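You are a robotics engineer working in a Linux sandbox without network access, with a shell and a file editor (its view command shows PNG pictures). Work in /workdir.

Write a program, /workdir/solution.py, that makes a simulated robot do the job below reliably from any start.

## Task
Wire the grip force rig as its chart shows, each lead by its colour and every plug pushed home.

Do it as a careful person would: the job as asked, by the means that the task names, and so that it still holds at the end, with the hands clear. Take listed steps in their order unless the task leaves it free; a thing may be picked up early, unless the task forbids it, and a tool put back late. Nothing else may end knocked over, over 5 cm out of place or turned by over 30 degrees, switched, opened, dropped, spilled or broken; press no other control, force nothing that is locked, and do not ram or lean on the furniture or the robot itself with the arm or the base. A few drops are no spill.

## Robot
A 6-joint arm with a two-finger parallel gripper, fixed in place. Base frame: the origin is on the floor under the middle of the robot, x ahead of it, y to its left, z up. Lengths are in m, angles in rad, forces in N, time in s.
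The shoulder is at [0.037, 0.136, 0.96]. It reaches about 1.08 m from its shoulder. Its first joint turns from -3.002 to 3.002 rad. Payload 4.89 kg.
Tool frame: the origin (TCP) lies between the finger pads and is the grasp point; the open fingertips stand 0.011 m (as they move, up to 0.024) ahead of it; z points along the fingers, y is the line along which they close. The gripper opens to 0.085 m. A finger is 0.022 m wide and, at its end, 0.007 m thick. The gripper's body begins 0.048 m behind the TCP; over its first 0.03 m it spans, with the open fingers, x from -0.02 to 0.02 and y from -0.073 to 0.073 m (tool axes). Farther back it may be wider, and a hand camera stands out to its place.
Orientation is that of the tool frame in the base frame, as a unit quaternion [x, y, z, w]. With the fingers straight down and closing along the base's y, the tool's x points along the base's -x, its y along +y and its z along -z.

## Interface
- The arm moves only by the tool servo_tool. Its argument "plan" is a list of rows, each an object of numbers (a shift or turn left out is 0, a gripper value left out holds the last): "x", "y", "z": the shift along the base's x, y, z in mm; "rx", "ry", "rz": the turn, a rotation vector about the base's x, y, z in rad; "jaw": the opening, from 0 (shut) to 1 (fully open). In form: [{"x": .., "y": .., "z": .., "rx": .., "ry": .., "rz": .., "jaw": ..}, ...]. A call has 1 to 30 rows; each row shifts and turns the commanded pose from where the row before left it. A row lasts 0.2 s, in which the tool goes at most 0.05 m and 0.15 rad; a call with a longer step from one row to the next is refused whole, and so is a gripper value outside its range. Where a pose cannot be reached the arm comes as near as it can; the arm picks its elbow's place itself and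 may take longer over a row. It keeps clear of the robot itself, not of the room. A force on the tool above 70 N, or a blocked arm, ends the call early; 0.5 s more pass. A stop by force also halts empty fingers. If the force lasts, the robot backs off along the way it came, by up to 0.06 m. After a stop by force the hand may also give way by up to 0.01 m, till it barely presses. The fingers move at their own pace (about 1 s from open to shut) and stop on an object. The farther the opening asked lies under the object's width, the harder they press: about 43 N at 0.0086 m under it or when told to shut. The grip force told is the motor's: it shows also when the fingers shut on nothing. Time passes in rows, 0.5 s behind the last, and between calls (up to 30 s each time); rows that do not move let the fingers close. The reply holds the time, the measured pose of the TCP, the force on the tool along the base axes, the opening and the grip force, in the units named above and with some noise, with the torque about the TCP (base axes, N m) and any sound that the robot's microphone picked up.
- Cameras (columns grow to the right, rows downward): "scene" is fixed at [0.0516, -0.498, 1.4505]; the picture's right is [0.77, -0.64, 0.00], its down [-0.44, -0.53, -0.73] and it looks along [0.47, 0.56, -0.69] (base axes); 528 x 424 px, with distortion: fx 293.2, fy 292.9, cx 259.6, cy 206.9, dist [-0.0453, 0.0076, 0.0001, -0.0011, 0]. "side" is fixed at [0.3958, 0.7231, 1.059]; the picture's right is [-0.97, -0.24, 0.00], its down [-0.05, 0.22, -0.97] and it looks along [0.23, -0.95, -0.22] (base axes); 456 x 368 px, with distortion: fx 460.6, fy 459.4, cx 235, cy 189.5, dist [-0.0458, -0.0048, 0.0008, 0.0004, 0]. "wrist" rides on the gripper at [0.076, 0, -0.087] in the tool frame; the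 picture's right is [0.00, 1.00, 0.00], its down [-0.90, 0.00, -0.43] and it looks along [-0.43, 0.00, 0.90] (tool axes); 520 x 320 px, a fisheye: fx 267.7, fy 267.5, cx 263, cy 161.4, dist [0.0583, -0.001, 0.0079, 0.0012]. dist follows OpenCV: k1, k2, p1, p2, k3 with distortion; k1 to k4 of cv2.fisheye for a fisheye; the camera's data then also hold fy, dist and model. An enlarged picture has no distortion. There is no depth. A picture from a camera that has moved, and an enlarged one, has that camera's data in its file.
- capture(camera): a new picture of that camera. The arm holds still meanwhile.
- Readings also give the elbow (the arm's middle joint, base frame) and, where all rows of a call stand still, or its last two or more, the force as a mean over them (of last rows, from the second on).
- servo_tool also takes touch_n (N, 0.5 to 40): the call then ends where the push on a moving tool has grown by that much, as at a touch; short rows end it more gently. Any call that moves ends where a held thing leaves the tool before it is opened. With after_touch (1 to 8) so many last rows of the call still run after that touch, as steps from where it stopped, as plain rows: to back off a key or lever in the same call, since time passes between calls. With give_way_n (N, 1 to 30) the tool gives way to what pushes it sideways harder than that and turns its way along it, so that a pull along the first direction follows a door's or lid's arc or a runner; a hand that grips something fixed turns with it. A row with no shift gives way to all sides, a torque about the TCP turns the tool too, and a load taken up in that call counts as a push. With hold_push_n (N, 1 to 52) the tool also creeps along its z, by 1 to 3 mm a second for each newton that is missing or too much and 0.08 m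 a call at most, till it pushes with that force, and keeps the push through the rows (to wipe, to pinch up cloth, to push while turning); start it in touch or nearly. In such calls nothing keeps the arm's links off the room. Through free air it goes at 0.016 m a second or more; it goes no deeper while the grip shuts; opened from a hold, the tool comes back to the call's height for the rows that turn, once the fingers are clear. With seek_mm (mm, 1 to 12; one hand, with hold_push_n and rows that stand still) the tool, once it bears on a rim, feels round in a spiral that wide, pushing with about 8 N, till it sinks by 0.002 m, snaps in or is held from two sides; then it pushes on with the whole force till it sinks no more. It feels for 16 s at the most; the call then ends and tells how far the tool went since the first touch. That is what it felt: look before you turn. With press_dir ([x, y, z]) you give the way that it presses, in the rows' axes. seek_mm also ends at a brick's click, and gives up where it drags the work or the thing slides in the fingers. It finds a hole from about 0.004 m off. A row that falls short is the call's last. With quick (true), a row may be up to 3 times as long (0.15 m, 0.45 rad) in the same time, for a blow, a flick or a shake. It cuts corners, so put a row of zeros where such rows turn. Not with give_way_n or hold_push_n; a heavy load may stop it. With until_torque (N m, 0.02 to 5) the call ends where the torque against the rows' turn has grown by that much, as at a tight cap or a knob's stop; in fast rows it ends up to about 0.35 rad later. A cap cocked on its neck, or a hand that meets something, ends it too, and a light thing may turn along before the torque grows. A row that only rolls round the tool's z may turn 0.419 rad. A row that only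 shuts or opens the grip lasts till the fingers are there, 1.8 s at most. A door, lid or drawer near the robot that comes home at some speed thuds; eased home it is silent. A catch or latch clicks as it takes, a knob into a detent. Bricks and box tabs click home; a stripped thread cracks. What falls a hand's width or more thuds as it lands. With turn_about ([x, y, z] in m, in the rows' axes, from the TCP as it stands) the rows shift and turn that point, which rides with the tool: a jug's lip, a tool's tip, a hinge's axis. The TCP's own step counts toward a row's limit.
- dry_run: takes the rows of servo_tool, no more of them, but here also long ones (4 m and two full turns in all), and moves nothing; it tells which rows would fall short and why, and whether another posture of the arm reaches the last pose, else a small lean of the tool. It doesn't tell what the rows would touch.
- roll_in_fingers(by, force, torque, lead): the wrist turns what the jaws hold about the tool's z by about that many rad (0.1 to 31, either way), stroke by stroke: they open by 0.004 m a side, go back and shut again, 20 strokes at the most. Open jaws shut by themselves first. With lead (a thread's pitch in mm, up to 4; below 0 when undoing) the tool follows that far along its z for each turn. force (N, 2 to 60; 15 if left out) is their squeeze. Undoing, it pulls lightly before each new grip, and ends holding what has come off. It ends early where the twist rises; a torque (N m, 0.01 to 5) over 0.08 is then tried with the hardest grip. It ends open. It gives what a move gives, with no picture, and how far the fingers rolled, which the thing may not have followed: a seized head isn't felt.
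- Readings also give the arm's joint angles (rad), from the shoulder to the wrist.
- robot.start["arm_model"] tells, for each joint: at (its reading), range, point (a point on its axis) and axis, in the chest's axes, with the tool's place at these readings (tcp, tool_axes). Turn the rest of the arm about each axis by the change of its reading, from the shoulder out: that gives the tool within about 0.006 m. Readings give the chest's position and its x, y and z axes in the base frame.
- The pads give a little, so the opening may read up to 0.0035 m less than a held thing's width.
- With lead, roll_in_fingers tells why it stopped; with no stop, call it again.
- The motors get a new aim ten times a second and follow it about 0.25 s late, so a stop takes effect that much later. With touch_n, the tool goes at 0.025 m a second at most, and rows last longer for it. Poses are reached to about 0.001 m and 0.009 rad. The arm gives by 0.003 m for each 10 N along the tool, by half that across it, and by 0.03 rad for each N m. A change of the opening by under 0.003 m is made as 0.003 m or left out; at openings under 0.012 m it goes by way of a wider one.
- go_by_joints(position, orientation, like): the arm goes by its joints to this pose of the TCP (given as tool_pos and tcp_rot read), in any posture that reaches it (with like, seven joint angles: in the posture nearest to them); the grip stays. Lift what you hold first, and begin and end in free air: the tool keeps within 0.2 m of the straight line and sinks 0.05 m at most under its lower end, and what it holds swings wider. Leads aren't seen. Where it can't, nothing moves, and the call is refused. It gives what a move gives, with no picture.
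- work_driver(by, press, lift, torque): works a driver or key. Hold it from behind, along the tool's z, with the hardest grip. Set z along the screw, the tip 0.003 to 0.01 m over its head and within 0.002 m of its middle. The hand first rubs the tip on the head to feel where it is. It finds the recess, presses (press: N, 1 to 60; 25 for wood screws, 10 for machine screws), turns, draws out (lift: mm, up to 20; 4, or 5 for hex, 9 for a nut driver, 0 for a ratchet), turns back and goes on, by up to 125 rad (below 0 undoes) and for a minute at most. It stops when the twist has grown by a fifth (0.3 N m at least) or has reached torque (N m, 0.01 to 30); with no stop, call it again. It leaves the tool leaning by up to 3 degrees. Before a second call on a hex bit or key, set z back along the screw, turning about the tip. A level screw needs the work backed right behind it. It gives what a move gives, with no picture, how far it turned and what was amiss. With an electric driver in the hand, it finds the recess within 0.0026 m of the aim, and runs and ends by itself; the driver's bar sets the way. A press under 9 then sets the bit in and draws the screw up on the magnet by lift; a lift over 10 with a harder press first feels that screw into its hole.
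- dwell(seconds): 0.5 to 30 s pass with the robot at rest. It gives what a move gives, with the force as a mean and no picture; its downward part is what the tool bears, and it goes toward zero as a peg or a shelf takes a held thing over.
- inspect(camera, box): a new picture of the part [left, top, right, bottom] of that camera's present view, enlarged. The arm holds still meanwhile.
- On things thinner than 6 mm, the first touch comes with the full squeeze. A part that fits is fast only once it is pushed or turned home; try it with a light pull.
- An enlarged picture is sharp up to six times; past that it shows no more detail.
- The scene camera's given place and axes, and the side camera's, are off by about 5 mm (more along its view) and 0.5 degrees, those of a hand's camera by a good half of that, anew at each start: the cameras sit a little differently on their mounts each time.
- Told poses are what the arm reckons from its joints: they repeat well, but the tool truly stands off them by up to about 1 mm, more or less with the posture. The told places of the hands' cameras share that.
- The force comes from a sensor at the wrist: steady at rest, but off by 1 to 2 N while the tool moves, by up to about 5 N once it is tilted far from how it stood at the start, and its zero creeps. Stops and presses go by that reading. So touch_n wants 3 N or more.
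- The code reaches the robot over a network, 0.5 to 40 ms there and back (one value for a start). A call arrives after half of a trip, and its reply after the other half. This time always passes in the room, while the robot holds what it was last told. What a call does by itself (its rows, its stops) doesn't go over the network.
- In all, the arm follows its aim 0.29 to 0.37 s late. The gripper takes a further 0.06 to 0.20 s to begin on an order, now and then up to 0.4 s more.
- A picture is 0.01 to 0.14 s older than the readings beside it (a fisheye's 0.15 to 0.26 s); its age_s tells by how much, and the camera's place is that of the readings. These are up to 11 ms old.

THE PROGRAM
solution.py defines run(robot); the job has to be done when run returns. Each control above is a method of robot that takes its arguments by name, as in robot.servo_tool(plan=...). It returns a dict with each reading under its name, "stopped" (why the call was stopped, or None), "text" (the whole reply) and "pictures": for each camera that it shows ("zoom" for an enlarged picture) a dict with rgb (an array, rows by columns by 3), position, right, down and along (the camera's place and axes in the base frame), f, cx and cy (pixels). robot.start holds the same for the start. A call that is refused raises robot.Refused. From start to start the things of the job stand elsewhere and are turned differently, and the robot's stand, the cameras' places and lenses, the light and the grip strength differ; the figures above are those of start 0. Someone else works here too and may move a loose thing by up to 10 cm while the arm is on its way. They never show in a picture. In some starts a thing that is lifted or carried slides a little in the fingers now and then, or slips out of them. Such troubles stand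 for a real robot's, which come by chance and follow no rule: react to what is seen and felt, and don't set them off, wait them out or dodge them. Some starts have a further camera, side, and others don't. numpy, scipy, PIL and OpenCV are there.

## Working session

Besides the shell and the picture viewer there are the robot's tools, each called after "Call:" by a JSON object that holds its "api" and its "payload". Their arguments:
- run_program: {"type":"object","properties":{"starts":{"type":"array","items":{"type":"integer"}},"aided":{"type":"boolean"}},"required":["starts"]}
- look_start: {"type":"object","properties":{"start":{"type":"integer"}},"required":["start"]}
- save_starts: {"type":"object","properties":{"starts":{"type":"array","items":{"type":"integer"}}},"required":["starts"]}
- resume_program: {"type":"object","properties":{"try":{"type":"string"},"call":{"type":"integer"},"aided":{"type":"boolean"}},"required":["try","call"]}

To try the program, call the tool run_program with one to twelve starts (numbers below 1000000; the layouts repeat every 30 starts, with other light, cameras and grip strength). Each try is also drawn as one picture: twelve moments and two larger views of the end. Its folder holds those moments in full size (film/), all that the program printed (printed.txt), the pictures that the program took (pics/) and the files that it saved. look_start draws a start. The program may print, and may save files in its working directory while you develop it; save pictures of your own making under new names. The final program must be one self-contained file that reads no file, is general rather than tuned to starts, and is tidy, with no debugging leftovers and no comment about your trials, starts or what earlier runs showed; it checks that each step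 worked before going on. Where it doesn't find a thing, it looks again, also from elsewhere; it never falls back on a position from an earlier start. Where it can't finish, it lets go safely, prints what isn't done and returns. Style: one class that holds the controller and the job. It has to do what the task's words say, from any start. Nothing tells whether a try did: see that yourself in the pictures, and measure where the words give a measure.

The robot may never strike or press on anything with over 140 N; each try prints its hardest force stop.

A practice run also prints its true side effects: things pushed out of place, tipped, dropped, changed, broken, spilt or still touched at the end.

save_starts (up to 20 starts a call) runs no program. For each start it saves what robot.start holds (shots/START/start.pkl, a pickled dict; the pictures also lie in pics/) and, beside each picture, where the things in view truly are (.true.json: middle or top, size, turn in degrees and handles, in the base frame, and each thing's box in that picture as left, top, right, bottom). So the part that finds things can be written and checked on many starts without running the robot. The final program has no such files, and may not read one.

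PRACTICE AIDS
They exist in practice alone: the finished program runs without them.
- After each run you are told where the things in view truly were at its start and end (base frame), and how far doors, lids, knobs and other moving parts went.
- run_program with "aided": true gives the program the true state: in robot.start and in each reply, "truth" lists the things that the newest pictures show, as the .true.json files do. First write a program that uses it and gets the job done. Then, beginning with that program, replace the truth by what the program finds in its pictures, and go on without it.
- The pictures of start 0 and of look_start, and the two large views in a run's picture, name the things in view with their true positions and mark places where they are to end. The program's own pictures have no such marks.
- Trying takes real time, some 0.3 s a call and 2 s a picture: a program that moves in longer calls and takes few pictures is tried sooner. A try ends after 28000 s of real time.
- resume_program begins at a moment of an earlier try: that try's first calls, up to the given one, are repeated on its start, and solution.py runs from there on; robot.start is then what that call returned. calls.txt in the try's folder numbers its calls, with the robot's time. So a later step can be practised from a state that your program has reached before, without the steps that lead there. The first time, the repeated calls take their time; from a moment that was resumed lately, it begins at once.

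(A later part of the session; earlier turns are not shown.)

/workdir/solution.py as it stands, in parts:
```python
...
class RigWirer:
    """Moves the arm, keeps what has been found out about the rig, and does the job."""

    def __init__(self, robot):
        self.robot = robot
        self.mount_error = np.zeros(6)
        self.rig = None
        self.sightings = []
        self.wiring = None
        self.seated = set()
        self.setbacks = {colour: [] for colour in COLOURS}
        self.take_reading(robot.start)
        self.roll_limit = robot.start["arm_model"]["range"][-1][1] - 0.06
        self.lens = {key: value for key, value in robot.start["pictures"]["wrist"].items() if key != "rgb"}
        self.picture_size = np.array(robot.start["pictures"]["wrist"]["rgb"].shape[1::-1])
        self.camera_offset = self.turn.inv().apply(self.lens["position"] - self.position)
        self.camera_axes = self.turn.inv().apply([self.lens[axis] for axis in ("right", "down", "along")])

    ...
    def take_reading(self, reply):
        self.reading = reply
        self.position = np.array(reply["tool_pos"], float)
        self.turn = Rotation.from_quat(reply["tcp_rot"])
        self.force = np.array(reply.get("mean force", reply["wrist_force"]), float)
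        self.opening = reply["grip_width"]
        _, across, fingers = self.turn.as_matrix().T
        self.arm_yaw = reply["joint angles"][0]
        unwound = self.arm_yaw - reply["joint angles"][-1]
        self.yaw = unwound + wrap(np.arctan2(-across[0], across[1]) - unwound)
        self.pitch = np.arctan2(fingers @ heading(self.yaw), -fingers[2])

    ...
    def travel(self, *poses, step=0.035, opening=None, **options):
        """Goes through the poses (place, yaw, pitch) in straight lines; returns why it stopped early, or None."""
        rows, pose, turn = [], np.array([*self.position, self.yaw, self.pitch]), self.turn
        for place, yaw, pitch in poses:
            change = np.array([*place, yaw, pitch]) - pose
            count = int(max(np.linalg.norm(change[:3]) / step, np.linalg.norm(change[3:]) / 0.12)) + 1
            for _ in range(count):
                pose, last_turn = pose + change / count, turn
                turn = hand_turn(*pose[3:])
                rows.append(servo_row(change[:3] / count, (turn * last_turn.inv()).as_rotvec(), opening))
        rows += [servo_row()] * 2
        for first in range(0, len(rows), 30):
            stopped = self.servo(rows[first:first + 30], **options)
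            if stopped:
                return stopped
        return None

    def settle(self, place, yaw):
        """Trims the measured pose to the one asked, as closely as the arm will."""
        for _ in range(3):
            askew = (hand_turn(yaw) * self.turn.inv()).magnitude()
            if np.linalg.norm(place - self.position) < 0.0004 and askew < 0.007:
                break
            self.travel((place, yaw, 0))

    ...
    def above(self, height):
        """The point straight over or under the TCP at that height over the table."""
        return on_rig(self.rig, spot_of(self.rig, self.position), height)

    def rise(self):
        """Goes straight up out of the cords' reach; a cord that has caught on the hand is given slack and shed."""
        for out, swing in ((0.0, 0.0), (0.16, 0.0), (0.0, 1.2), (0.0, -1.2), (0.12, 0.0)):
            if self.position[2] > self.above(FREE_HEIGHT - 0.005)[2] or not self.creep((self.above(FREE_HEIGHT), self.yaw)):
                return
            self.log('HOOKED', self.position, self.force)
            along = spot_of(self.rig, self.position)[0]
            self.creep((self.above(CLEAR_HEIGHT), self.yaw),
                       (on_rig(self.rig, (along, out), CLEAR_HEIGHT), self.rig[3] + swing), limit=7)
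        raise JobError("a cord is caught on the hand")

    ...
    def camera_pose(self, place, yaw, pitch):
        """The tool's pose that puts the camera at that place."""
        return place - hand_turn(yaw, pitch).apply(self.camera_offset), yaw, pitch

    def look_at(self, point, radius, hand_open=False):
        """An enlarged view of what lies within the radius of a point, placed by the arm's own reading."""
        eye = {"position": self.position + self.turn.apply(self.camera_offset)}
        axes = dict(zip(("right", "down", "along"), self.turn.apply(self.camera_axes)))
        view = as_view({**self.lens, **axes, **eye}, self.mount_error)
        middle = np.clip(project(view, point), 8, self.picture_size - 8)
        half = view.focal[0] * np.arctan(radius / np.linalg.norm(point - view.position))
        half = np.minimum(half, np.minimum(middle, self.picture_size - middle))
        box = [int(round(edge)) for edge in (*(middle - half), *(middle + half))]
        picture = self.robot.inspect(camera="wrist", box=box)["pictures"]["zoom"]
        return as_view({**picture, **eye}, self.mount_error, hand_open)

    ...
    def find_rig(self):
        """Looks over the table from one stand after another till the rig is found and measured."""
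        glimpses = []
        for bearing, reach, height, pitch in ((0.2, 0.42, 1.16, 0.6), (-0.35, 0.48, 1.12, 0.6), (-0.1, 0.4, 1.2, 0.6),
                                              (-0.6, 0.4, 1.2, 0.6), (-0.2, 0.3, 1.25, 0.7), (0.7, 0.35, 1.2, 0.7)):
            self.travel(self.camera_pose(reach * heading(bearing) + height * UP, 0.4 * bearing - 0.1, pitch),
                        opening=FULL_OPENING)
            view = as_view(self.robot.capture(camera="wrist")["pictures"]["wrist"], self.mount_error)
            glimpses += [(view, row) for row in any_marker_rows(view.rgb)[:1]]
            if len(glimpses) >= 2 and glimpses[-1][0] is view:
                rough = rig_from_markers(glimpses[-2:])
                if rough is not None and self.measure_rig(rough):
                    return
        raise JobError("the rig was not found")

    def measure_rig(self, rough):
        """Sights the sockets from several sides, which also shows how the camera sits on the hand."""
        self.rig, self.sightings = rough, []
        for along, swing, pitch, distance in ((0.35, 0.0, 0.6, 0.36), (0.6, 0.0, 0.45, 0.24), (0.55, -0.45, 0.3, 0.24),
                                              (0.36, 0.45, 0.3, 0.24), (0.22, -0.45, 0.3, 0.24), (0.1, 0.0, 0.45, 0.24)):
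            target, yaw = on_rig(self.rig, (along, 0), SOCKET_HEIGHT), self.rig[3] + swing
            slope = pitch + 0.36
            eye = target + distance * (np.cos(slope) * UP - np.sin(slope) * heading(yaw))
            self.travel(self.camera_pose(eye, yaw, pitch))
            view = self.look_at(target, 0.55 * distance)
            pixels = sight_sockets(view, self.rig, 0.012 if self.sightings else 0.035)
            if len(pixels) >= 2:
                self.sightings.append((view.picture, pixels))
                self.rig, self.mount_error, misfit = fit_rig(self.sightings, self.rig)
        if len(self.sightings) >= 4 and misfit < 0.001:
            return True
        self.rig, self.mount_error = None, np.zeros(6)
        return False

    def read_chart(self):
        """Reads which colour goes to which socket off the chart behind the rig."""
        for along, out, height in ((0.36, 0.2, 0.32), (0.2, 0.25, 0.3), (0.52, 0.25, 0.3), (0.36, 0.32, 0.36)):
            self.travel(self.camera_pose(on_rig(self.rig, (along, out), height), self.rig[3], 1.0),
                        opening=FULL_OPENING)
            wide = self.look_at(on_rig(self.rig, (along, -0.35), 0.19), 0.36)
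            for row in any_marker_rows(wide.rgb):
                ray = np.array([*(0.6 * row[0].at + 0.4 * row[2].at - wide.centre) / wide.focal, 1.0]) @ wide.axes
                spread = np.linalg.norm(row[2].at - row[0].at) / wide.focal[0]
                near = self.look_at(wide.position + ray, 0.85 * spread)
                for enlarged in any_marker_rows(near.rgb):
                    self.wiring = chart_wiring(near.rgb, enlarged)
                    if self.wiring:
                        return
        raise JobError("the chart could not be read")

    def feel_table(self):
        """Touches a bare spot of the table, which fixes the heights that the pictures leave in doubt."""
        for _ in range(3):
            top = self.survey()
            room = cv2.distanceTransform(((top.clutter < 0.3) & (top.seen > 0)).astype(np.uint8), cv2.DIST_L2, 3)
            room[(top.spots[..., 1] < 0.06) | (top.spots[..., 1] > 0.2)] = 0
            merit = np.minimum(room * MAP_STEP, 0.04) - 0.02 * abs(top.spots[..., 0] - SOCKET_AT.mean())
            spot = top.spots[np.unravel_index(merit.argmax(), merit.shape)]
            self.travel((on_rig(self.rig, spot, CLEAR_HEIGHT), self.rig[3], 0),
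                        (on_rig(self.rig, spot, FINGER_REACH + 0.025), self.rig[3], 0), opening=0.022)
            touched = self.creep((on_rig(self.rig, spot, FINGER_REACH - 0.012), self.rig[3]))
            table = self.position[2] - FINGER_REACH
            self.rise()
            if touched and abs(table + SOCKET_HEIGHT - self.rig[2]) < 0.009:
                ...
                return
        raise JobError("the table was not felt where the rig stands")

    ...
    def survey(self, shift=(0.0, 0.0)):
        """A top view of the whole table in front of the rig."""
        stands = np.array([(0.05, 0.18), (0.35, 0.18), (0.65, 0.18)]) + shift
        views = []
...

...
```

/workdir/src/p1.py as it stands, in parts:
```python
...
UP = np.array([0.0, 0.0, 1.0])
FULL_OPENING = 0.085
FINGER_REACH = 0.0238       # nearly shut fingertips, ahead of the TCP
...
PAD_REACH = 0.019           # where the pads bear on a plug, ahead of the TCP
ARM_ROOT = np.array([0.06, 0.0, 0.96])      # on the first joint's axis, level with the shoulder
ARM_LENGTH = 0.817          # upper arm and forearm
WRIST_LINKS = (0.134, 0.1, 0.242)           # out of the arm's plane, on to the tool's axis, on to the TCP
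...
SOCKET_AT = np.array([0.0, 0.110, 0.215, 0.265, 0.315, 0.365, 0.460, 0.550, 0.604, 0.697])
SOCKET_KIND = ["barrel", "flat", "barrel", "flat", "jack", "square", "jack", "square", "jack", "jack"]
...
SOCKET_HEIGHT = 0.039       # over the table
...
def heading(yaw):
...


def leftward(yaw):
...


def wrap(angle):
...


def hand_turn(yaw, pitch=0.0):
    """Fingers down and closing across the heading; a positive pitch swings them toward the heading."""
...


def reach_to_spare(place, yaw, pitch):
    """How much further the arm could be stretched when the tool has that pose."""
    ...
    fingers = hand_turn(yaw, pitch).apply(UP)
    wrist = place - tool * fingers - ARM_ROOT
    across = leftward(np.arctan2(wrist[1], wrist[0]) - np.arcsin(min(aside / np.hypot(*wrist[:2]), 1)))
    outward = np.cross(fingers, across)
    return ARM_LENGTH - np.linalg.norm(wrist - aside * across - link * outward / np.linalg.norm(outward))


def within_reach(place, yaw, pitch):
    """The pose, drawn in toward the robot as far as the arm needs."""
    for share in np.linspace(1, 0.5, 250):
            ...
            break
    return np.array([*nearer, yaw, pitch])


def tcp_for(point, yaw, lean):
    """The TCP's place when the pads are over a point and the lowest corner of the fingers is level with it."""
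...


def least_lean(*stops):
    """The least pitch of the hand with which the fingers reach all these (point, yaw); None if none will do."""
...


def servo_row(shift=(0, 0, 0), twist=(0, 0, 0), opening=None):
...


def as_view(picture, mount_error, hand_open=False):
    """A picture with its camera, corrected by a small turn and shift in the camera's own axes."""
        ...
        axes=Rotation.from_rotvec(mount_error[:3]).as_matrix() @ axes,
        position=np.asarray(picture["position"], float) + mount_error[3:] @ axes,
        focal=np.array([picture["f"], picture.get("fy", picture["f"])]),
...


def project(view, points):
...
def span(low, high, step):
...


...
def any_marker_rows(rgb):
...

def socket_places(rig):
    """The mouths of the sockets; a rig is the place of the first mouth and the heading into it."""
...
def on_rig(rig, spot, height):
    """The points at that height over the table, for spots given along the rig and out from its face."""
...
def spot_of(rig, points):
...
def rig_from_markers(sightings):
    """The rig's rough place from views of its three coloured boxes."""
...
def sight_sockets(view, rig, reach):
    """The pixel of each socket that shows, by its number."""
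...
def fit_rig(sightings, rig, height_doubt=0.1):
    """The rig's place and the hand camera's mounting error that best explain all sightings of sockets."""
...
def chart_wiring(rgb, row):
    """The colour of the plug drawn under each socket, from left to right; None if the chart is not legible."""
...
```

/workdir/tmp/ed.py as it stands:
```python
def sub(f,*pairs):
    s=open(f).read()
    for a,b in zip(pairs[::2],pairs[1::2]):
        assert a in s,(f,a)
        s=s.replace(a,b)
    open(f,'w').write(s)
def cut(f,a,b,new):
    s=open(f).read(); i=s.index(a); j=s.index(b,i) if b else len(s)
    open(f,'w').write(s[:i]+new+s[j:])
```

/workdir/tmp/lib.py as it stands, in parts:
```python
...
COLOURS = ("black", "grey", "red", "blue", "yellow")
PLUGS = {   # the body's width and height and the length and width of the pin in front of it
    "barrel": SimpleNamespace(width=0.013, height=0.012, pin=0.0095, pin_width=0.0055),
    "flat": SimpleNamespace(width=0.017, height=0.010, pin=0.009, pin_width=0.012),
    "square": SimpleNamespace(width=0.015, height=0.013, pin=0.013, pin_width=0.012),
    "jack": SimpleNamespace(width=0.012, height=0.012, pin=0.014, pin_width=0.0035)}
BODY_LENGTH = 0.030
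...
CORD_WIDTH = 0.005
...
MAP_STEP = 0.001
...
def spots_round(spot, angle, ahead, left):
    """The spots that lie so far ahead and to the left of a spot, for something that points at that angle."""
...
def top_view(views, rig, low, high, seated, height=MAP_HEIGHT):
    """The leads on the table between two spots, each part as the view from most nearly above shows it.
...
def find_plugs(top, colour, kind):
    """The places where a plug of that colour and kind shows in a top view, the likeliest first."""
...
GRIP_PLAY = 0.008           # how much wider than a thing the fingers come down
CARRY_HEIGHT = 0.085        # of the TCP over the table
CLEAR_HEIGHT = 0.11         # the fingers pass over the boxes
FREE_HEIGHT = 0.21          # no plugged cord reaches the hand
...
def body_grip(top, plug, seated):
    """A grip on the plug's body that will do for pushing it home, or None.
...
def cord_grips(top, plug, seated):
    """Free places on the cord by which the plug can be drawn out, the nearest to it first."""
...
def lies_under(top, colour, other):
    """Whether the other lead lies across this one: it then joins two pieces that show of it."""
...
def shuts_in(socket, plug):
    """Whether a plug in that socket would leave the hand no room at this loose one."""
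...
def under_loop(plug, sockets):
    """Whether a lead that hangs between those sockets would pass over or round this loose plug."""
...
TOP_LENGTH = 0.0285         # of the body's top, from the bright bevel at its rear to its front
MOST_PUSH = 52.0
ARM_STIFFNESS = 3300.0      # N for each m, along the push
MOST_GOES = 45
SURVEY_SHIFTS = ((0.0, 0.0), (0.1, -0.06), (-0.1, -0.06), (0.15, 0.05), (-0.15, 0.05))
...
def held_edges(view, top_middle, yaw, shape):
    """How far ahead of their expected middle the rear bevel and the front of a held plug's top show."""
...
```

```bash
cd /workdir && cat > src/c1.py <<'E'


class RigWirer:
    """Moves the arm, keeps what has been found out about the rig, and does the job."""

    def __init__(self, robot):
        self.robot = robot
        self.mount_error = np.zeros(6)
        self.rig = None
        self.sightings = []
        self.wiring = None
        self.seated = {}
        self.pressed_again = []
        self.setbacks = {colour: [] for colour in COLOURS}
        self.phantoms = []
        self.lean = 0.0
        self.take_reading(robot.start)
        self.roll_limit = robot.start["arm_model"]["range"][-1][1] - 0.06
        self.lens = {key: value for key, value in robot.start["pictures"]["wrist"].items() if key != "rgb"}
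        self.picture_size = np.array(robot.start["pictures"]["wrist"]["rgb"].shape[1::-1])
        self.camera_offset = self.turn.inv().apply(self.lens["position"] - self.position)
        self.camera_axes = self.turn.inv().apply([self.lens[axis] for axis in ("right", "down", "along")])

    # ------------------------------------------------------------ the arm

    def take_reading(self, reply):
        self.reading = reply
        self.position = np.array(reply["tool_pos"], float)
        self.turn = Rotation.from_quat(reply["tcp_rot"])
        self.force = np.array(reply.get("mean force", reply["wrist_force"]), float)
        self.opening = reply["grip_width"]
        _, across, fingers = self.turn.as_matrix().T
        unwound = reply["joint angles"][0] - reply["joint angles"][-1]
        self.yaw = unwound + wrap(np.arctan2(-across[0], across[1]) - unwound)
        self.pitch = np.arctan2(fingers @ heading(self.yaw), -fingers[2])

    def servo(self, rows, **options):
        self.take_reading(self.robot.servo_tool(plan=rows, **options))
        return self.reading["stopped"]

    def travel(self, *poses, step=0.035, opening=None, **options):
        """Goes through the poses (place, yaw, pitch) in straight lines; returns why it stopped early, or None."""
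        rows, place, turn = [], self.position, self.turn
        corners = [(place, self.yaw, self.pitch), *poses]
        corners = [np.array([*place, yaw, pitch]) for place, yaw, pitch in corners]
        for start, end in zip(corners, corners[1:]):
            count = int(np.linalg.norm((end - start)[:3]) / step + np.linalg.norm((end - start)[3:]) / 0.125) + 1
            for pose in np.linspace(start, end, count + 1)[1:]:
                last_place, last_turn = place, turn
                place, turn = within_reach(pose[:3], *pose[3:]), hand_turn(*pose[3:])
                rows.append(servo_row(place - last_place, (turn * last_turn.inv()).as_rotvec(), opening))
        rows += [servo_row()] * 2
        for first in range(0, len(rows), 30):
            stopped = self.servo(rows[first:first + 30], **options)
            if stopped:
                return stopped
        return None

    def settle(self, place, yaw):
        """Trims the measured pose to the one asked, as closely as the arm will."""
        for _ in range(3):
            askew = (hand_turn(yaw, self.lean) * self.turn.inv()).magnitude()
            if np.linalg.norm(place - self.position) < 0.0004 and askew < 0.007:
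                break
            self.travel((place, yaw, self.lean))

    def set_opening(self, opening):
        self.servo([servo_row(opening=opening)] + [servo_row()] * 3)

    def creep(self, *stops, limit=4):
        """Goes slowly through the stops (place, yaw), and no further than a light touch."""
        return self.travel(*[(place, yaw, self.lean) for place, yaw in stops], step=0.005, touch_n=limit)

    def above(self, height):
        """The point straight over or under the TCP at that height over the table."""
        return on_rig(self.rig, spot_of(self.rig, self.position), height)

    def rise(self):
        """Goes straight up out of the cords' reach; a cord that has caught on the hand is given slack and shed."""
        for out, swing in ((0.0, 0.0), (0.16, 0.0), (0.0, 1.2), (0.0, -1.2), (0.12, 0.0)):
            if not self.creep((self.above(FREE_HEIGHT), self.yaw)):
                return
            along = spot_of(self.rig, self.position)[0]
            self.creep((self.above(CLEAR_HEIGHT), self.yaw),
                       (on_rig(self.rig, (along, out), CLEAR_HEIGHT), self.rig[3] + swing), limit=7)
        raise RuntimeError("a cord is caught on the hand")

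    def hand_yaw(self, angle, place):
        """The yaw for an angle on the table, within the wrist's range at that place."""
        bearing = arm_bearing(place)
        return bearing + np.clip(wrap(self.rig[3] + angle - bearing), -self.roll_limit, self.roll_limit)

    # ------------------------------------------------------------ the hand's camera

    def camera_pose(self, eye, yaw, pitch):
        """The tool's pose that puts the camera at that place."""
        return eye - hand_turn(yaw, pitch).apply(self.camera_offset), yaw, pitch

    def hover(self, spot, height, pitch, angle=0.0):
        """Opens the hand and takes the camera over a spot; the hand points at that angle if the arm reaches so."""
        eye = on_rig(self.rig, spot, height)
        yaws = sorted(arm_bearing(eye) + span(-2.7, 2.7, 0.1), key=lambda yaw: abs(wrap(yaw - self.rig[3] - angle)))
        poses = [self.camera_pose(eye, yaw, pitch) for yaw in yaws]
        self.travel(max(poses, key=lambda pose: min(reach_to_spare(*pose), 0.004)), opening=FULL_OPENING)

    def look_at(self, point, radius, hand_open=False):
        """An enlarged view of what lies within the radius of a point, placed by the arm's own reading."""
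        eye = {"position": self.position + self.turn.apply(self.camera_offset)}
        axes = dict(zip(("right", "down", "along"), self.turn.apply(self.camera_axes)))
        view = as_view({**self.lens, **axes, **eye}, self.mount_error)
        middle = np.clip(project(view, point), 8, self.picture_size - 8)
        half = view.focal[0] * np.arctan(radius / np.linalg.norm(point - view.position))
        half = np.minimum(half, np.minimum(middle, self.picture_size - middle))
        box = [int(round(edge)) for edge in (*(middle - half), *(middle + half))]
        picture = self.robot.inspect(camera="wrist", box=box)["pictures"]["zoom"]
        return as_view({**picture, **eye}, self.mount_error, hand_open)

    # ------------------------------------------------------------ the rig and its chart

    def find_rig(self):
        """Looks over the table from one stand after another till the rig is found and measured."""
        glimpses = []
        for bearing, reach, height, pitch in ((0.2, 0.42, 1.16, 0.6), (-0.35, 0.48, 1.12, 0.6), (-0.1, 0.4, 1.2, 0.6),
                                              (-0.6, 0.4, 1.2, 0.6), (-0.2, 0.3, 1.25, 0.7), (0.7, 0.35, 1.2, 0.7)):
            self.travel(self.camera_pose(reach * heading(bearing) + height * UP, 0.4 * bearing - 0.1, pitch),
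                        opening=FULL_OPENING)
            view = as_view(self.robot.capture(camera="wrist")["pictures"]["wrist"], self.mount_error)
            glimpses += [(view, row) for row in any_marker_rows(view.rgb)[:1]]
            if len(glimpses) >= 2 and glimpses[-1][0] is view:
                rough = rig_from_markers(glimpses[-2:])
                if rough is not None and self.measure_rig(rough):
                    return
        raise RuntimeError("the rig was not found")

    def measure_rig(self, rough):
        """Sights the sockets from several sides, which also shows how the camera sits on the hand."""
        self.rig, self.sightings = rough, []
        for along, swing, pitch, distance in ((0.35, 0.0, 0.6, 0.36), (0.6, 0.0, 0.45, 0.24), (0.55, -0.45, 0.3, 0.24),
                                              (0.36, 0.45, 0.3, 0.24), (0.22, -0.45, 0.3, 0.24), (0.1, 0.0, 0.45, 0.24)):
            target, yaw = on_rig(self.rig, (along, 0), SOCKET_HEIGHT), self.rig[3] + swing
            slope = pitch + 0.36
            eye = target + distance * (np.cos(slope) * UP - np.sin(slope) * heading(yaw))
            self.travel(self.camera_pose(eye, yaw, pitch))
            view = self.look_at(target, 0.55 * distance)
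            pixels = sight_sockets(view, self.rig, 0.012 if self.sightings else 0.035)
            if len(pixels) >= 2:
                self.sightings.append((view.picture, pixels))
                self.rig, self.mount_error, misfit = fit_rig(self.sightings, self.rig)
        if len(self.sightings) >= 4 and misfit < 0.001:
            return True
        self.rig, self.mount_error = None, np.zeros(6)
        return False

    def read_chart(self):
        """Reads which colour goes to which socket off the chart behind the rig."""
        for along, out, height in ((0.36, 0.2, 0.32), (0.2, 0.25, 0.3), (0.52, 0.25, 0.3), (0.36, 0.32, 0.36)):
            self.travel(self.camera_pose(on_rig(self.rig, (along, out), height), self.rig[3], 1.0),
                        opening=FULL_OPENING)
            wide = self.look_at(on_rig(self.rig, (along, -0.35), 0.19), 0.36)
            for row in any_marker_rows(wide.rgb):
                ray = np.array([*(0.6 * row[0].at + 0.4 * row[2].at - wide.centre) / wide.focal, 1.0]) @ wide.axes
                spread = np.linalg.norm(row[2].at - row[0].at) / wide.focal[0]
                near = self.look_at(wide.position + ray, 0.85 * spread)
                for enlarged in any_marker_rows(near.rgb):
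                    self.wiring = chart_wiring(near.rgb, enlarged)
                    if self.wiring:
                        return
        raise RuntimeError("the chart could not be read")

    def feel_table(self):
        """Touches a bare spot of the table, which fixes the heights that the pictures leave in doubt."""
        for _ in range(3):
            top = self.survey()
            room = cv2.distanceTransform(((top.clutter < 0.3) & (top.seen > 0)).astype(np.uint8), cv2.DIST_L2, 3)
            room[(top.spots[..., 1] < 0.06) | (top.spots[..., 1] > 0.2) | (abs(top.spots[..., 0] - 0.27) > 0.3)] = 0
            merit = np.minimum(room * MAP_STEP, 0.04) - 0.02 * abs(top.spots[..., 0] - SOCKET_AT.mean())
            spot = top.spots[np.unravel_index(merit.argmax(), merit.shape)]
            self.travel((on_rig(self.rig, spot, CLEAR_HEIGHT), self.rig[3], 0),
                        (on_rig(self.rig, spot, FINGER_REACH + 0.025), self.rig[3], 0), opening=0.022)
            touched = self.creep((on_rig(self.rig, spot, FINGER_REACH - 0.012), self.rig[3]))
            table = self.position[2] - FINGER_REACH
            self.rise()
            if touched and abs(table + SOCKET_HEIGHT - self.rig[2]) < 0.005:
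                self.rig[2] = table + SOCKET_HEIGHT
                self.rig, self.mount_error, _ = fit_rig(self.sightings, self.rig, 0.0002)
                return
        raise RuntimeError("the table was not felt where the rig stands")

    # ------------------------------------------------------------ finding the leads

    def survey(self, shift=(0.0, 0.0)):
        """A top view of the whole table in front of the rig."""
        stands = np.array([(0.05, 0.18), (0.35, 0.18), (0.65, 0.18)]) + shift
        views = []
        for stand in stands[::1 if spot_of(self.rig, self.position)[0] < 0.35 else -1]:
            self.hover(stand, 0.42, -0.08)
            views.append(self.look_at(on_rig(self.rig, stand, 0), 0.22))
        return top_view(views, self.rig, (-0.15 + shift[0], 0), (0.85 + shift[0], 0.32), self.seated)

    def loose_plugs(self, top):
        """The loose plugs in a top view, each with the socket it is to go to and the grip it offers."""
        loose = []
        for colour in COLOURS:
            sockets = [socket for socket in self.sockets_of(colour) if socket not in self.seated]
            plugs = [plug for plug in (find_plugs(top, colour, SOCKET_KIND[sockets[0]]) if sockets else [])
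                     if not any(other.colour == colour and np.linalg.norm(other.spot - plug.spot) < 0.01
                                for other in self.phantoms)]
            plugs = sorted(plugs[:len(sockets)], key=lambda plug: plug.spot[0])
            if len(plugs) == 1:
                sockets.sort(key=lambda socket: abs(SOCKET_AT[socket] - plugs[0].spot[0]))
            for plug, socket in zip(plugs, sockets):
                plug.socket, plug.grip = socket, body_grip(top, plug, self.seated)
                plug.fellow_hidden = len(plugs) < len(sockets)
            loose += plugs
        return loose

    def look_closely(self, plug):
        """The plug and what lies round it, seen from straight over it; no plug if it is not there."""
        behind = spots_round(plug.spot, plug.angle, -0.02, 0)
        self.hover(behind, 0.215, -0.12, plug.angle)
        view = self.look_at(on_rig(self.rig, spots_round(behind, plug.angle, 0.012, 0), 0), 0.085, hand_open=True)
        top = top_view([view], self.rig, behind - 0.11, behind + 0.11, self.seated)
        near = [seen for seen in find_plugs(top, plug.colour, plug.kind)
                if np.linalg.norm(seen.spot - plug.spot) < 0.025]
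        return (near[0] if near else None), top
E
cat > src/c2.py <<'E'

    # ------------------------------------------------------------ handling a plug

    def lean_for(self, grip, socket):
        """The pitch with which the hand reaches both the grip and the socket, if there is one; None if none will do."""
        stops = [(on_rig(self.rig, grip.spot, 0.002), self.rig[3] + grip.angle)]
        if socket is not None:
            stops.append((on_rig(self.rig, (SOCKET_AT[socket], 0.017), SOCKET_HEIGHT - 0.004), self.rig[3]))
        return least_lean(*stops)

    def take_hold(self, grip, floor=0.0):
        """Comes down round a plug or cord and shuts the fingers; False if they met something or hold amiss."""
        def over(spot, height):
            return tcp_for(on_rig(self.rig, spot, floor + height), yaw, self.lean)

        yaw = self.hand_yaw(grip.angle, on_rig(self.rig, grip.spot, 0))
        landing = spots_round(grip.spot, grip.angle, -grip.run_up, 0)
        over_cords, over_table = 0.005, 0.0015
        self.travel((over(landing, CLEAR_HEIGHT - FINGER_REACH), yaw, self.lean), opening=grip.width + GRIP_PLAY)
        self.travel((over(landing, 0.05), yaw, self.lean), step=0.02)
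        self.settle(over(landing, 0.05), yaw)
        way = [(landing, over_cords), (grip.spot, over_cords)] if grip.run_up else []
        way.append((grip.spot, over_cords if grip.crowded else over_table))
        if self.creep(*[(over(*stop), yaw) for stop in way]):
            short = self.position - over(grip.spot, over_table)
            if short[2] > 0.0045 or np.linalg.norm(short[:2]) > 0.003:
                return False
            self.travel((self.position + 0.0007 * UP, yaw, self.lean))
        self.set_opening(0)
        return -0.003 < self.opening - grip.width < 0.0018

    def let_go(self, back_out=0.0):
        self.set_opening(self.opening + GRIP_PLAY + 0.002)
        self.back_away(back_out)
        self.rise()

    def back_away(self, distance):
        """Goes backward, low, from under whatever crosses the plug; returns why it stopped early, or None."""
        lifted = self.position + 0.004 * UP
        return distance and self.creep((lifted, self.yaw), (lifted - distance * heading(self.yaw), self.yaw), limit=5)

    def lower(self):
        """Brings what is held straight down on the table."""
        self.creep((self.above(tcp_for(0.002 * UP, self.yaw, self.lean)[2]), self.yaw))

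    def lay_down(self, grip, spot):
        """Takes what is held to a spot and leaves the plug there, pointing at the rig."""
        over = on_rig(self.rig, spots_round(spot, 0, -grip.to_plug, 0), CARRY_HEIGHT - FINGER_REACH)
        if self.opening > 0.002:
            self.creep((self.above(CARRY_HEIGHT), self.yaw), (tcp_for(over, self.rig[3], self.lean), self.rig[3]),
                       limit=6)
        if self.opening > 0.002:
            self.lower()
        self.let_go()

    def plug_in_view(self, shape, front, below):
        """Where a plug shows, expected with its front so far ahead of the TCP and its axis so far below it.

        Returns how far ahead its front seems to be, going by the rear and by the front edge of its top.
        These differ where the plug is tilted.
        """
        level = self.turn * hand_turn(0, self.lean).inv()
        middle = self.position + level.apply([front - BODY_LENGTH / 2, 0, shape.height / 2 - below])
        edges = held_edges(self.look_at(middle, 0.03), middle, self.yaw, shape)
        return front - BODY_LENGTH / 2 + edges + (TOP_LENGTH, 0)

    def carry_in(self, grip, socket):
        """Carries the held plug to its socket and pushes it home; returns the setback that was met, or None."""
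        kind, yaw = SOCKET_KIND[socket], self.rig[3]
        shape, ahead, mouth = PLUGS[kind], heading(yaw), socket_places(self.rig)[socket]
        below = self.position[2] - self.above(shape.height / 2)[2]
        pads, leeway = PAD_REACH * np.sin(self.lean), 0.0012 * (1 + 2.7 * self.lean)
        if self.back_away(grip.back_out):
            return "held back"
        by_rear, front = self.plug_in_view(shape, pads + grip.to_plug + BODY_LENGTH / 2, below)
        if abs(front - by_rear) > leeway and self.setbacks[self.wiring[socket]].count("askew") < 2:
            return "askew"
        if not 0.017 < front - pads < 0.03:
            return "held amiss"
        home = mouth - front * ahead + below * UP
        stand_off = home - (shape.pin + 0.016) * ahead
        way_in = on_rig(self.rig, spot_of(self.rig, stand_off - 0.015 * ahead), CARRY_HEIGHT)
        if self.creep((self.above(CARRY_HEIGHT), self.yaw), (way_in, yaw), (stand_off, yaw), limit=6):
            return "held back"
        self.settle(stand_off, yaw)
        if min(abs(self.plug_in_view(shape, front, below) - (by_rear, front))) > leeway or self.opening < grip.width - 0.003:
            return "slipped"
        hole = hole_middle(self.look_at(mouth, 0.025), mouth, yaw, kind, 0.0025)
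        if hole is not None:
            home += leftward(yaw) * ((hole - mouth) @ leftward(yaw))
        self.settle(home - (shape.pin + 0.003) * ahead, yaw)
        snapped = self.push(home, shape.pin)
        gap = (home - self.position) @ ahead
        if self.opening < grip.width - 0.003:
            return "slipped"
        if gap < 0.004 and (snapped or gap + front - self.plug_in_view(shape, front, below)[0] < 0):
            return None
        self.travel((self.position - (shape.pin + 0.012 - gap) * ahead, self.yaw, self.lean), step=0.003)
        return "would not go in"

    def push(self, home, pin):
        """Pushes the held plug on till it stops, feeling for the hole if the pin meets the rim; True if it snapped in."""
        ahead = heading(self.rig[3])
        self.servo([servo_row()] * 3)
        rest, snapped, sought, gap = self.force, False, False, np.inf
        self.servo([servo_row(0.002 * ahead)] * 8, touch_n=5)
        for _ in range(30):
            snapped |= "snap" in self.reading["text"]
            self.servo([servo_row(0.002 * ahead)] + [servo_row()] * 2)
            last_gap, gap, push = gap, (home - self.position) @ ahead, (rest - self.force) @ ahead
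            if push > MOST_PUSH or gap < -0.007 or (snapped and last_gap - gap < 0.0004):
                break
            if gap > pin - 0.002 and push > 12:
                if sought:
                    break
                sought = True
                self.ease_off(rest)
                self.servo([servo_row()] * 2, hold_push_n=12, seek_mm=4, press_dir=ahead.tolist())
        snapped |= "snap" in self.reading["text"]
        self.ease_off(rest)
        return snapped

    def ease_off(self, rest):
        """Lets the push on a plug die away."""
        ahead = heading(self.rig[3])
        for _ in range(5):
            push = (rest - self.force) @ ahead
            if push < 3:
                break
            self.servo([servo_row(-(push - 1) / ARM_STIFFNESS * ahead)] + [servo_row()] * 2)

    def press_again(self, socket, standing):
        """Takes hold of a plug that stands out from its socket and pushes it home."""
        shape = PLUGS[SOCKET_KIND[socket]]
        grip = SimpleNamespace(spot=np.array([SOCKET_AT[socket], standing + 0.023]), angle=0.0, width=shape.width,
                               crowded=False, run_up=0.0)
        self.lean = self.lean_for(grip, socket)
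        if self.take_hold(grip, SOCKET_HEIGHT - shape.height / 2):
            self.push(self.position + standing * heading(self.rig[3]), np.inf)
        self.let_go()

    # ------------------------------------------------------------ the job

    def sockets_of(self, colour):
        return [socket for socket, wired in enumerate(self.wiring) if wired == colour]

    def next_move(self, top, loose):
        """The loose plug to take next, and its socket; no socket if it has to be drawn out of another's way first.

        Leads that are begun and leads that lie on top come early; those that would cover or shut in others, late.
        """
        def shut_in_by(plug):
            return [other for other in loose if other is not plug and other.grip and shuts_in(plug.socket, other)]

        def cost(plug):
            others = [other for other in loose if other.colour != plug.colour]
            buried = any(lies_under(top, plug.colour, colour) for colour in {other.colour for other in others})
            return (4 * len(shut_in_by(plug)) + 3 * (buried + plug.fellow_hidden + (plug.grip is None))
                    + 0.7 * sum(under_loop(other, self.sockets_of(plug.colour)) for other in others)
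                    - 2 * (plug.colour in self.seated.values()) + 2 * (len(self.setbacks[plug.colour]) // 3)
                    - 0.3 * (plug.spot[1] < 0.065) + np.linalg.norm(plug.spot - (SOCKET_AT[plug.socket], 0.03)))

        best = min(loose, key=cost)
        for other in shut_in_by(best):
            if len(self.setbacks[other.colour]) < 2:
                return other, None
        return best, best.socket

    def choose_grip(self, plug, socket, near, table):
        """A grip on the plug's body if one can be had, else on its cord; it also sets the hand's lean for it."""
        setbacks = self.setbacks[plug.colour]
        grips = [body_grip(near, plug, self.seated)] if setbacks[-2:] != ["missed"] * 2 else []
        by_cord = cord_grips(near, plug, self.seated) or cord_grips(table, plug, self.seated)
        tried = 4 * setbacks.count("cord missed") % max(len(by_cord), 1)
        for grip in filter(None, grips + by_cord[tried:] + by_cord[:tried]):
            lean = self.lean_for(grip, None if grip.width == CORD_WIDTH else socket)
            if lean is not None:
                self.lean = lean
                grip.crowded |= setbacks[-1:] == ["missed"] and grip.width != CORD_WIDTH
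                return grip
        return None

    def work_on(self, table, rough, socket):
        """One go at a plug: puts it into the socket if it can be taken as it lies, else lays it where it can.

        Returns the setback that was met, or None if the plug is home.
        """
        plug, near = self.look_closely(rough)
        if plug is None:
            self.phantoms.append(rough)
            return "not there"
        grip = self.choose_grip(plug, socket, near, table)
        if grip is None:
            return "no grip"
        if not self.take_hold(grip):
            self.let_go(grip.run_up)
            return "cord missed" if grip.width == CORD_WIDTH else "missed"
        if socket is None or grip.width == CORD_WIDTH:
            self.back_away(grip.back_out)
            setback = "drawn out"
        else:
            setback = self.carry_in(grip, socket)
        if setback:
            tethers = [((SOCKET_AT[end], 0.04), 0.23) for end in self.sockets_of(plug.colour) if end in self.seated]
            self.lay_down(grip, free_spot(table, plug, [*tethers, (spot_of(self.rig, ARM_ROOT), 0.9)]))
        else:
            self.let_go()
        return setback

    def all_home(self):
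        """Looks at every socket; a plug that stands out is pressed in, one that has come out counts as loose again."""
        for socket, colour in sorted(self.seated.items()):
            self.hover((SOCKET_AT[socket], 0.09), 0.24, 0.0)
            view = self.look_at(on_rig(self.rig, (SOCKET_AT[socket], 0.045), SOCKET_HEIGHT), 0.065, hand_open=True)
            standing = standing_out(view, self.rig, socket, colour)
            if standing is None:
                if any(self.look_closely(plug)[0] for plug in find_plugs(self.survey(), colour, SOCKET_KIND[socket])):
                    del self.seated[socket]
                    return False
            elif standing > 0.0012:
                if self.pressed_again.count(socket) == 2:
                    raise RuntimeError(f"a {colour} plug does not go quite home")
                self.pressed_again.append(socket)
                self.press_again(socket, standing)
                return False
        return True

    def wire(self):
        """Takes one loose plug after another till all are seen to be home."""
        searches = 0
        for _ in range(MOST_GOES):
            if len(self.seated) == len(SOCKET_AT):
                if self.all_home():
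                    return
                continue
            table = self.survey(SURVEY_SHIFTS[searches % len(SURVEY_SHIFTS)])
            loose = self.loose_plugs(table)
            if searches > 2 * len(SURVEY_SHIFTS):
                raise RuntimeError("no plug is found that can be taken")
            setback = "not there"
            if loose:
                plug, socket = self.next_move(table, loose)
                setback = self.work_on(table, plug, socket)
                if setback:
                    self.setbacks[plug.colour].append(setback)
                else:
                    self.seated[socket] = plug.colour
                    self.setbacks[plug.colour].clear()
            else:
                self.phantoms.clear()
            searches = searches + 1 if setback in ("not there", "no grip") else 0
        raise RuntimeError("too many goes went wrong")

    def withdraw(self):
        """Sets down whatever is held and takes the hand clear."""
        if self.opening < 0.02 and self.reading["grasp_force"] > 5:
            self.lower()
            self.set_opening(self.opening + GRIP_PLAY)
        self.creep((self.above(FREE_HEIGHT), self.yaw))

    def do_job(self):
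        try:
            self.find_rig()
            self.read_chart()
            self.feel_table()
            self.wire()
        except (RuntimeError, self.robot.Refused) as problem:
            empty = [socket + 1 for socket in range(len(SOCKET_AT)) if socket not in self.seated]
            print(f"Not done: {problem}. Sockets still empty, counted from the left: {empty}")
            if self.rig is not None:
                self.withdraw()
E
cat > src/f1.py <<'E'


def run(robot):
    RigWirer(robot).do_job()
E
cat > src/d1.py <<'E'


import pickle, traceback
_so = standing_out
def standing_out(view, rig, socket, colour):
    r = _so(view, rig, socket, colour)
    W.D.append(dict(check=view.picture, group=(socket,), rig=rig, err=W.mount_error))
    W.chk.append(None if r is None else round(float(r) * 1000, 1))
    if socket == 9: W.log('check', W.chk)
    return r
_hm = hole_middle
def hole_middle(view, mouth, yaw, kind, slack=0.0015):
    r = _hm(view, mouth, yaw, kind, slack)
    if slack > .002: W.log('  hole', None if r is None else ((r - mouth) * 1000).round(1))
    return r
_fs = free_spot
def free_spot(*a):
    r = _fs(*a); W.log('  lay', r.round(3)); return r
class Dev(RigWirer):
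    D = []; chk = []; stops = ''; L = None
    def t(self): return round(self.reading.get('time_s', 0))
    def log(self, *a):
        with open('log.txt', 'a') as f: print(self.t(), *a, file=f)
    def top(self, top):
        C=dict(black=(0,0,0),grey=(255,0,255),red=(0,0,255),blue=(255,0,0),yellow=(0,200,255))
        o=np.full(top.seen.shape+(3,),255.)*(0.8+0.2*top.seen[...,None])
        for c in C: o+=top.shares[c][...,None]*(np.array(C[c])-255.)
        cv2.imwrite(f"top{self.t():04d}.png",np.clip(o,0,255).astype(np.uint8))
    def look_at(self, *a, **k):
        self.view = super().look_at(*a, **k); self.views.append(self.view.picture); return self.view
    views = []
    def survey(self, *a):
        self.views = []
        r = super().survey(*a); self.top(r)
        self.D.append(dict(survey=self.views, args=a, time=self.t(), rig=self.rig, err=self.mount_error, seated=dict(self.seated))); self.views = []
        return r
    def look_closely(self, rough):
        p, top = super().look_closely(rough); self.top(top)
        self.D.append(dict(close=self.view.picture, rough=rough, time=self.t(), rig=self.rig, err=self.mount_error, seated=dict(self.seated)))
        return p, top
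    def feel_table(self):
        z = self.rig[2]; super().feel_table(); self.log(''.join(c[-1] for c in self.wiring), self.rig.round(4), round(z, 4))
    def choose_grip(self, plug, socket, near, table):
        g = super().choose_grip(plug, socket, near, table)
        self.log('plug', plug.colour, socket, plug.spot.round(3), round(np.degrees(plug.angle)), round(plug.score, 2),
                 g and ('CORD %d ' % (g.to_plug*1000)) * (g.width == CORD_WIDTH) + 'crowded ' * bool(g.crowded) + f'{g.run_up*1e3:.0f}/{g.back_out*1e3:.0f}' + (f' lean {self.lean:.2f}' if self.lean else ''))
        return g
    def take_hold(self, grip, *a):
        r = super().take_hold(grip, *a)
        if not r: self.log('  hold failed', self.opening, self.above(0)[2] - self.position[2], self.reading['stopped'])
        return r
    def work_on(self, table, rough, socket):
        r = super().work_on(table, rough, socket)
        if r: self.log('SETBACK', r, rough.colour, rough.spot.round(3))
        return r
    def press_again(self, *a):
        self.log('PRESS', a); super().press_again(*a)
    def plug_in_view(self, shape, front, below):
        r = super().plug_in_view(shape, front, below)
        T=[t for t in (self.robot.truth or []) if 'plug' in t['name']]
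        t=min(T,key=lambda t:np.linalg.norm(t['centre']-self.position)) if T else None
        e=t and (hand_turn(self.yaw).inv().apply(t['centre']-self.position)*[-1000,1000,1000]+[(39-shape.pin*1000)/2,0,0]).round(1).tolist()+[t['tilt']]
        self.log(f'  see {front*1e3:.1f} {below*1e3:.1f}:', (r*1000).round(1), self.opening, e)
        self.D.append(dict(pic=self.view.picture,shape=shape,front=front,below=below,lean=self.lean,pos=self.position,quat=self.turn.as_quat(),err=self.mount_error,rig=self.rig,truth=t,time=self.t()))
        return r
    def push(self, home, pin):
        self.L, self.home, self.rest = [], home, None
        r = super().push(home, pin); self.log('  push', ' '.join(self.L[2:]), self.top_force, round(self.pitch - self.lean, 3), r); self.L = None
        return r
    def creep(self, *stops, limit=4):
        r = super().creep(*stops, limit=limit)
        if r and self.seated is not None and self.t() > 55: self.log('  STOP', limit, spot_of(self.rig, self.position).round(3), round(self.position[2] - self.above(0)[2], 3), self.force.round(), self.opening, r[:60])
        return r
    def servo(self, rows, **o):
        r = super().servo(rows, **o)
        if self.L is not None:
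            if self.rest is None: self.rest = self.force; self.top_force = self.force * 0
            f = self.force - self.rest
            if f[0] < self.top_force[0]: self.top_force = f.round()
            self.L.append('SEEK' * ('seek_mm' in o) + f"{(self.home - self.position)[0]*1e3:.1f}/{-f[0]:.0f}" + '!' * ('snap' in self.reading['text']))
        if r and 'touch_n' not in o and 'seek_mm' not in o: self.log('ENDED', r[:150], self.position)
        for l in self.reading['text'].split('\n'):
            if l.startswith('stops so far') and l != self.stops: self.stops = l; self.log('FORCE', l, o, self.position)
            if l.startswith('heard') and l != 'heard: snap': self.log(l)
            if 'short' in l or 'reach' in l: self.log('SHORT', l[:150])
        return r
class Spy:
    def __init__(s, r): s.r=r; s.start=r.start; s.Refused=r.Refused; s.truth=None
    def __getattr__(s, n):
        def f(**k):
            x=getattr(s.r,n)(**k); s.truth=x.get('truth'); return x
        return f
def run(robot):
    global W
    W=Dev(Spy(robot))
    try: W.do_job()
    except Exception: W.log(traceback.format_exc()[-700:]); print('CRASH')
    pickle.dump(W.D,open('data.pkl','wb'))
E
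python - <<'E'
import sys;sys.path.insert(0,'tmp')
from ed import *
sub('src/p1.py','''def reach_to_spare(''','''def arm_bearing(place):
    """The yaw of the arm's plane when the wrist is over that place."""
    x, y, _ = place - ARM_ROOT
    return np.arctan2(y, x) - np.arcsin(min(WRIST_LINKS[0] / np.hypot(x, y), 1))


def reach_to_spare(''','''    wrist = place - tool * fingers - ARM_ROOT
    across = leftward(np.arctan2(wrist[1], wrist[0]) - np.arcsin(min(aside / np.hypot(*wrist[:2]), 1)))
    outward = np.cross(fingers, across)
    return ARM_LENGTH - np.linalg.norm(wrist - aside * across - link * outward / np.linalg.norm(outward))''',
'''    wrist = place - tool * fingers
    across = leftward(arm_bearing(wrist))
    outward = np.cross(fingers, across)
    return ARM_LENGTH - np.linalg.norm(wrist - ARM_ROOT - aside * across - link * outward / np.linalg.norm(outward))''',
'"""The pose, drawn in toward','"""The place, drawn in toward','return np.array([*nearer, yaw, pitch])','return nearer')
sub('src/c1.py','''        corners = [(place, self.yaw, self.pitch), *poses]
        corners = [np.array([*place, yaw, pitch]) for place, yaw, pitch in corners]
''','''        corners = [np.hstack(pose) for pose in ((place, self.yaw, self.pitch), *poses)]
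''')
E
cat > build.sh <<'E'
cat src/p1.py src/p2.py src/p3.py src/p4.py src/c1.py src/c2.py src/${1:-d1}.py > solution.py; cat src/p1.py src/p2.py src/p3.py src/p4.py > tmp/lib.py; python -c "import solution"
E
sh build.sh; python - <<'E'
import ast,builtins,symtable
src=open('/workdir/solution.py').read()
top=symtable.symtable(src,'s','exec'); G={s.get_name() for s in top.get_symbols() if s.is_assigned() or s.is_imported() or s.is_namespace()}|set(dir(builtins))|{'W'}
def walk(t):
    for s in t.get_symbols():
        if s.is_global() and s.is_referenced() and s.get_name() not in G: print('undefined',s.get_name(),t.get_name())
    for c in t.get_children(): walk(c)
walk(top)
E
```

```text
undefined self top
undefined top top
undefined C top
undefined o top
undefined c top
```

```bash
cd /workdir && sed -i 's/self.rig\[2\]) < 0.005:/self.rig[2]) < 0.009:/' src/c1.py && sh build.sh
```

```text
(no output)
```

Call:
{"api": "run_program", "payload": {"starts": [10,11,21], "aided": true}}

```text
start 10: the program ran to its end; ended at 989 s after 536 calls; force stops 0; side effects: none; picture: runs/014_start10/film.png
truly, at the start (base frame, m): black lead middle [0.688, 0.048, 0.744]; black plug middle [0.778, 0.108, 0.746], turned -83.0 degrees; black plug middle [0.777, 0.02, 0.747], turned -74.0 degrees; grey lead middle [0.657, -0.053, 0.746]; grey plug middle [0.75, -0.035, 0.745], turned -113.0 degrees; grey plug middle [0.735, -0.129, 0.745], turned -107.0 degrees; red lead middle [0.727, -0.285, 0.743]; red plug middle [0.788, -0.205, 0.746], turned -59.0 degrees; red plug middle [0.838, -0.291, 0.746], turned -59.0 degrees; blue lead middle [0.649, -0.429, 0.743]; blue plug middle [0.711, -0.342, 0.746], turned -64.0 degrees; blue plug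 middle [0.755, -0.432, 0.746], turned -64.0 degrees; yellow lead middle [0.699, -0.58, 0.743]; yellow plug middle [0.798, -0.542, 0.746], turned -97.0 degrees; yellow plug middle [0.785, -0.641, 0.746], turned -97.0 degrees
truly, at the end (base frame, m): black lead middle [0.777, 0.003, 0.768]; black plug middle [0.85, 0.114, 0.777], turned -88.0 degrees; black plug middle [0.85, -0.1, 0.778], turned -89.0 degrees; grey lead middle [0.765, -0.073, 0.761]; grey plug middle [0.85, 0.005, 0.779], turned -90.0 degrees; grey plug middle [0.85, -0.149, 0.778], turned -93.0 degrees; red lead middle [0.765, -0.264, 0.764]; red plug middle [0.852, -0.2, 0.778], turned -90.0 degrees; red plug middle [0.852, -0.345, 0.778], turned -90.0 degrees; blue lead middle [0.769, -0.342, 0.767]; blue plug middle [0.852, -0.25, 0.778], turned -89.0 degrees; blue plug middle [0.852, -0.435, 0.778], turned -91.0 degrees; yellow lead middle [0.76, -0.536, 0.764]; yellow plug middle [0.852, -0.489, 0.778], turned -90.0 degrees; yellow plug middle [0.852, -0.582, 0.778], turned -89.0 degrees; wiring chart middle [1.112, -0.195, 0.873], turned -83.0 degrees

start 11: the program ran to its end; ended at 831 s after 476 calls; force stops 0; side effects: none; picture: runs/014_start11/film.png
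truly, at the start (base frame, m): black lead middle [0.699, 0.063, 0.743]; black plug middle [0.742, 0.158, 0.746], turned -53.0 degrees; black plug middle [0.802, 0.078, 0.746], turned -53.0 degrees; grey lead middle [0.688, -0.078, 0.744]; grey plug middle [0.78, -0.03, 0.745], turned -91.0 degrees; grey plug middle [0.778, -0.13, 0.745], turned -91.0 degrees; red lead middle [0.737, -0.142, 0.743]; red plug middle [0.822, -0.078, 0.746], turned -81.0 degrees; red plug middle [0.838, -0.177, 0.746], turned -81.0 degrees; blue lead middle [0.72, -0.252, 0.743]; blue plug middle [0.82, -0.217, 0.746], turned -99.0 degrees; blue plug middle [0.804, -0.316, 0.746], turned -99.0 degrees; yellow lead middle [0.729, -0.492, 0.743]; yellow plug middle [0.807, -0.42, 0.746], turned -75.0 degrees; yellow plug middle [0.833, -0.517, 0.746], turned -75.0 degrees
truly, at the end (base frame, m): black lead middle [0.775, 0.108, 0.767]; black plug middle [0.85, 0.215, 0.778], turned -90.0 degrees; black plug middle [0.85, 0.0, 0.778], turned -91.0 degrees; grey lead middle [0.764, 0.028, 0.769]; grey plug middle [0.85, 0.105, 0.778], turned -90.0 degrees; grey plug middle [0.85, -0.05, 0.778], turned -90.0 degrees; red lead middle [0.764, -0.173, 0.763]; red plug middle [0.852, -0.1, 0.778], turned -90.0 degrees; red plug middle [0.852, -0.245, 0.778], turned -90.0 degrees; blue lead middle [0.771, -0.242, 0.764]; blue plug middle [0.852, -0.15, 0.778], turned -90.0 degrees; blue plug middle [0.852, -0.335, 0.778], turned -90.0 degrees; yellow lead middle [0.76, -0.436, 0.763]; yellow plug middle [0.852, -0.389, 0.778], turned -90.0 degrees; yellow plug middle [0.852, -0.482, 0.778], turned -90.0 degrees

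start 21: the program ran to its end; ended at 765 s after 438 calls; force stops 0; side effects: none; picture: runs/014_start21/film.png
truly, at the start (base frame, m): black lead middle [0.657, 0.144, 0.743]; black plug middle [0.761, 0.154, 0.746], turned -113.0 degrees; black plug middle [0.721, 0.062, 0.746], turned -113.0 degrees; grey lead middle [0.745, -0.086, 0.743]; grey plug middle [0.836, -0.035, 0.745], turned -89.0 degrees; grey plug middle [0.837, -0.135, 0.745], turned -89.0 degrees; red lead middle [0.672, -0.269, 0.743]; red plug middle [0.747, -0.194, 0.746], turned -73.0 degrees; red plug middle [0.777, -0.29, 0.746], turned -73.0 degrees; blue lead middle [0.732, -0.408, 0.743]; blue plug middle [0.822, -0.352, 0.746], turned -86.0 degrees; blue plug middle [0.828, -0.452, 0.746], turned -86.0 degrees; yellow lead middle [0.682, -0.576, 0.743]; yellow plug middle [0.755, -0.499, 0.746], turned -72.0 degrees; yellow plug middle [0.786, -0.594, 0.746], turned -72.0 degrees
truly, at the end (base frame, m): black lead middle [0.775, 0.007, 0.77]; black plug middle [0.85, 0.115, 0.778], turned -89.0 degrees; black plug middle [0.85, -0.1, 0.778], turned -90.0 degrees; grey lead middle [0.765, -0.073, 0.764]; grey plug middle [0.85, 0.005, 0.778], turned -90.0 degrees; grey plug middle [0.85, -0.15, 0.778], turned -90.0 degrees; red lead middle [0.763, -0.273, 0.764]; red plug middle [0.852, -0.2, 0.778], turned -90.0 degrees; red plug middle [0.852, -0.345, 0.778], turned -90.0 degrees; blue lead middle [0.774, -0.339, 0.764]; blue plug middle [0.852, -0.25, 0.778], turned -90.0 degrees; blue plug middle [0.852, -0.435, 0.778], turned -91.0 degrees; yellow lead middle [0.76, -0.536, 0.764]; yellow plug middle [0.852, -0.489, 0.778], turned -90.0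 degrees; yellow plug middle [0.852, -0.582, 0.778], turned -90.0 degrees; wiring chart middle [1.112, -0.213, 0.873], turned -86.0 degrees
```

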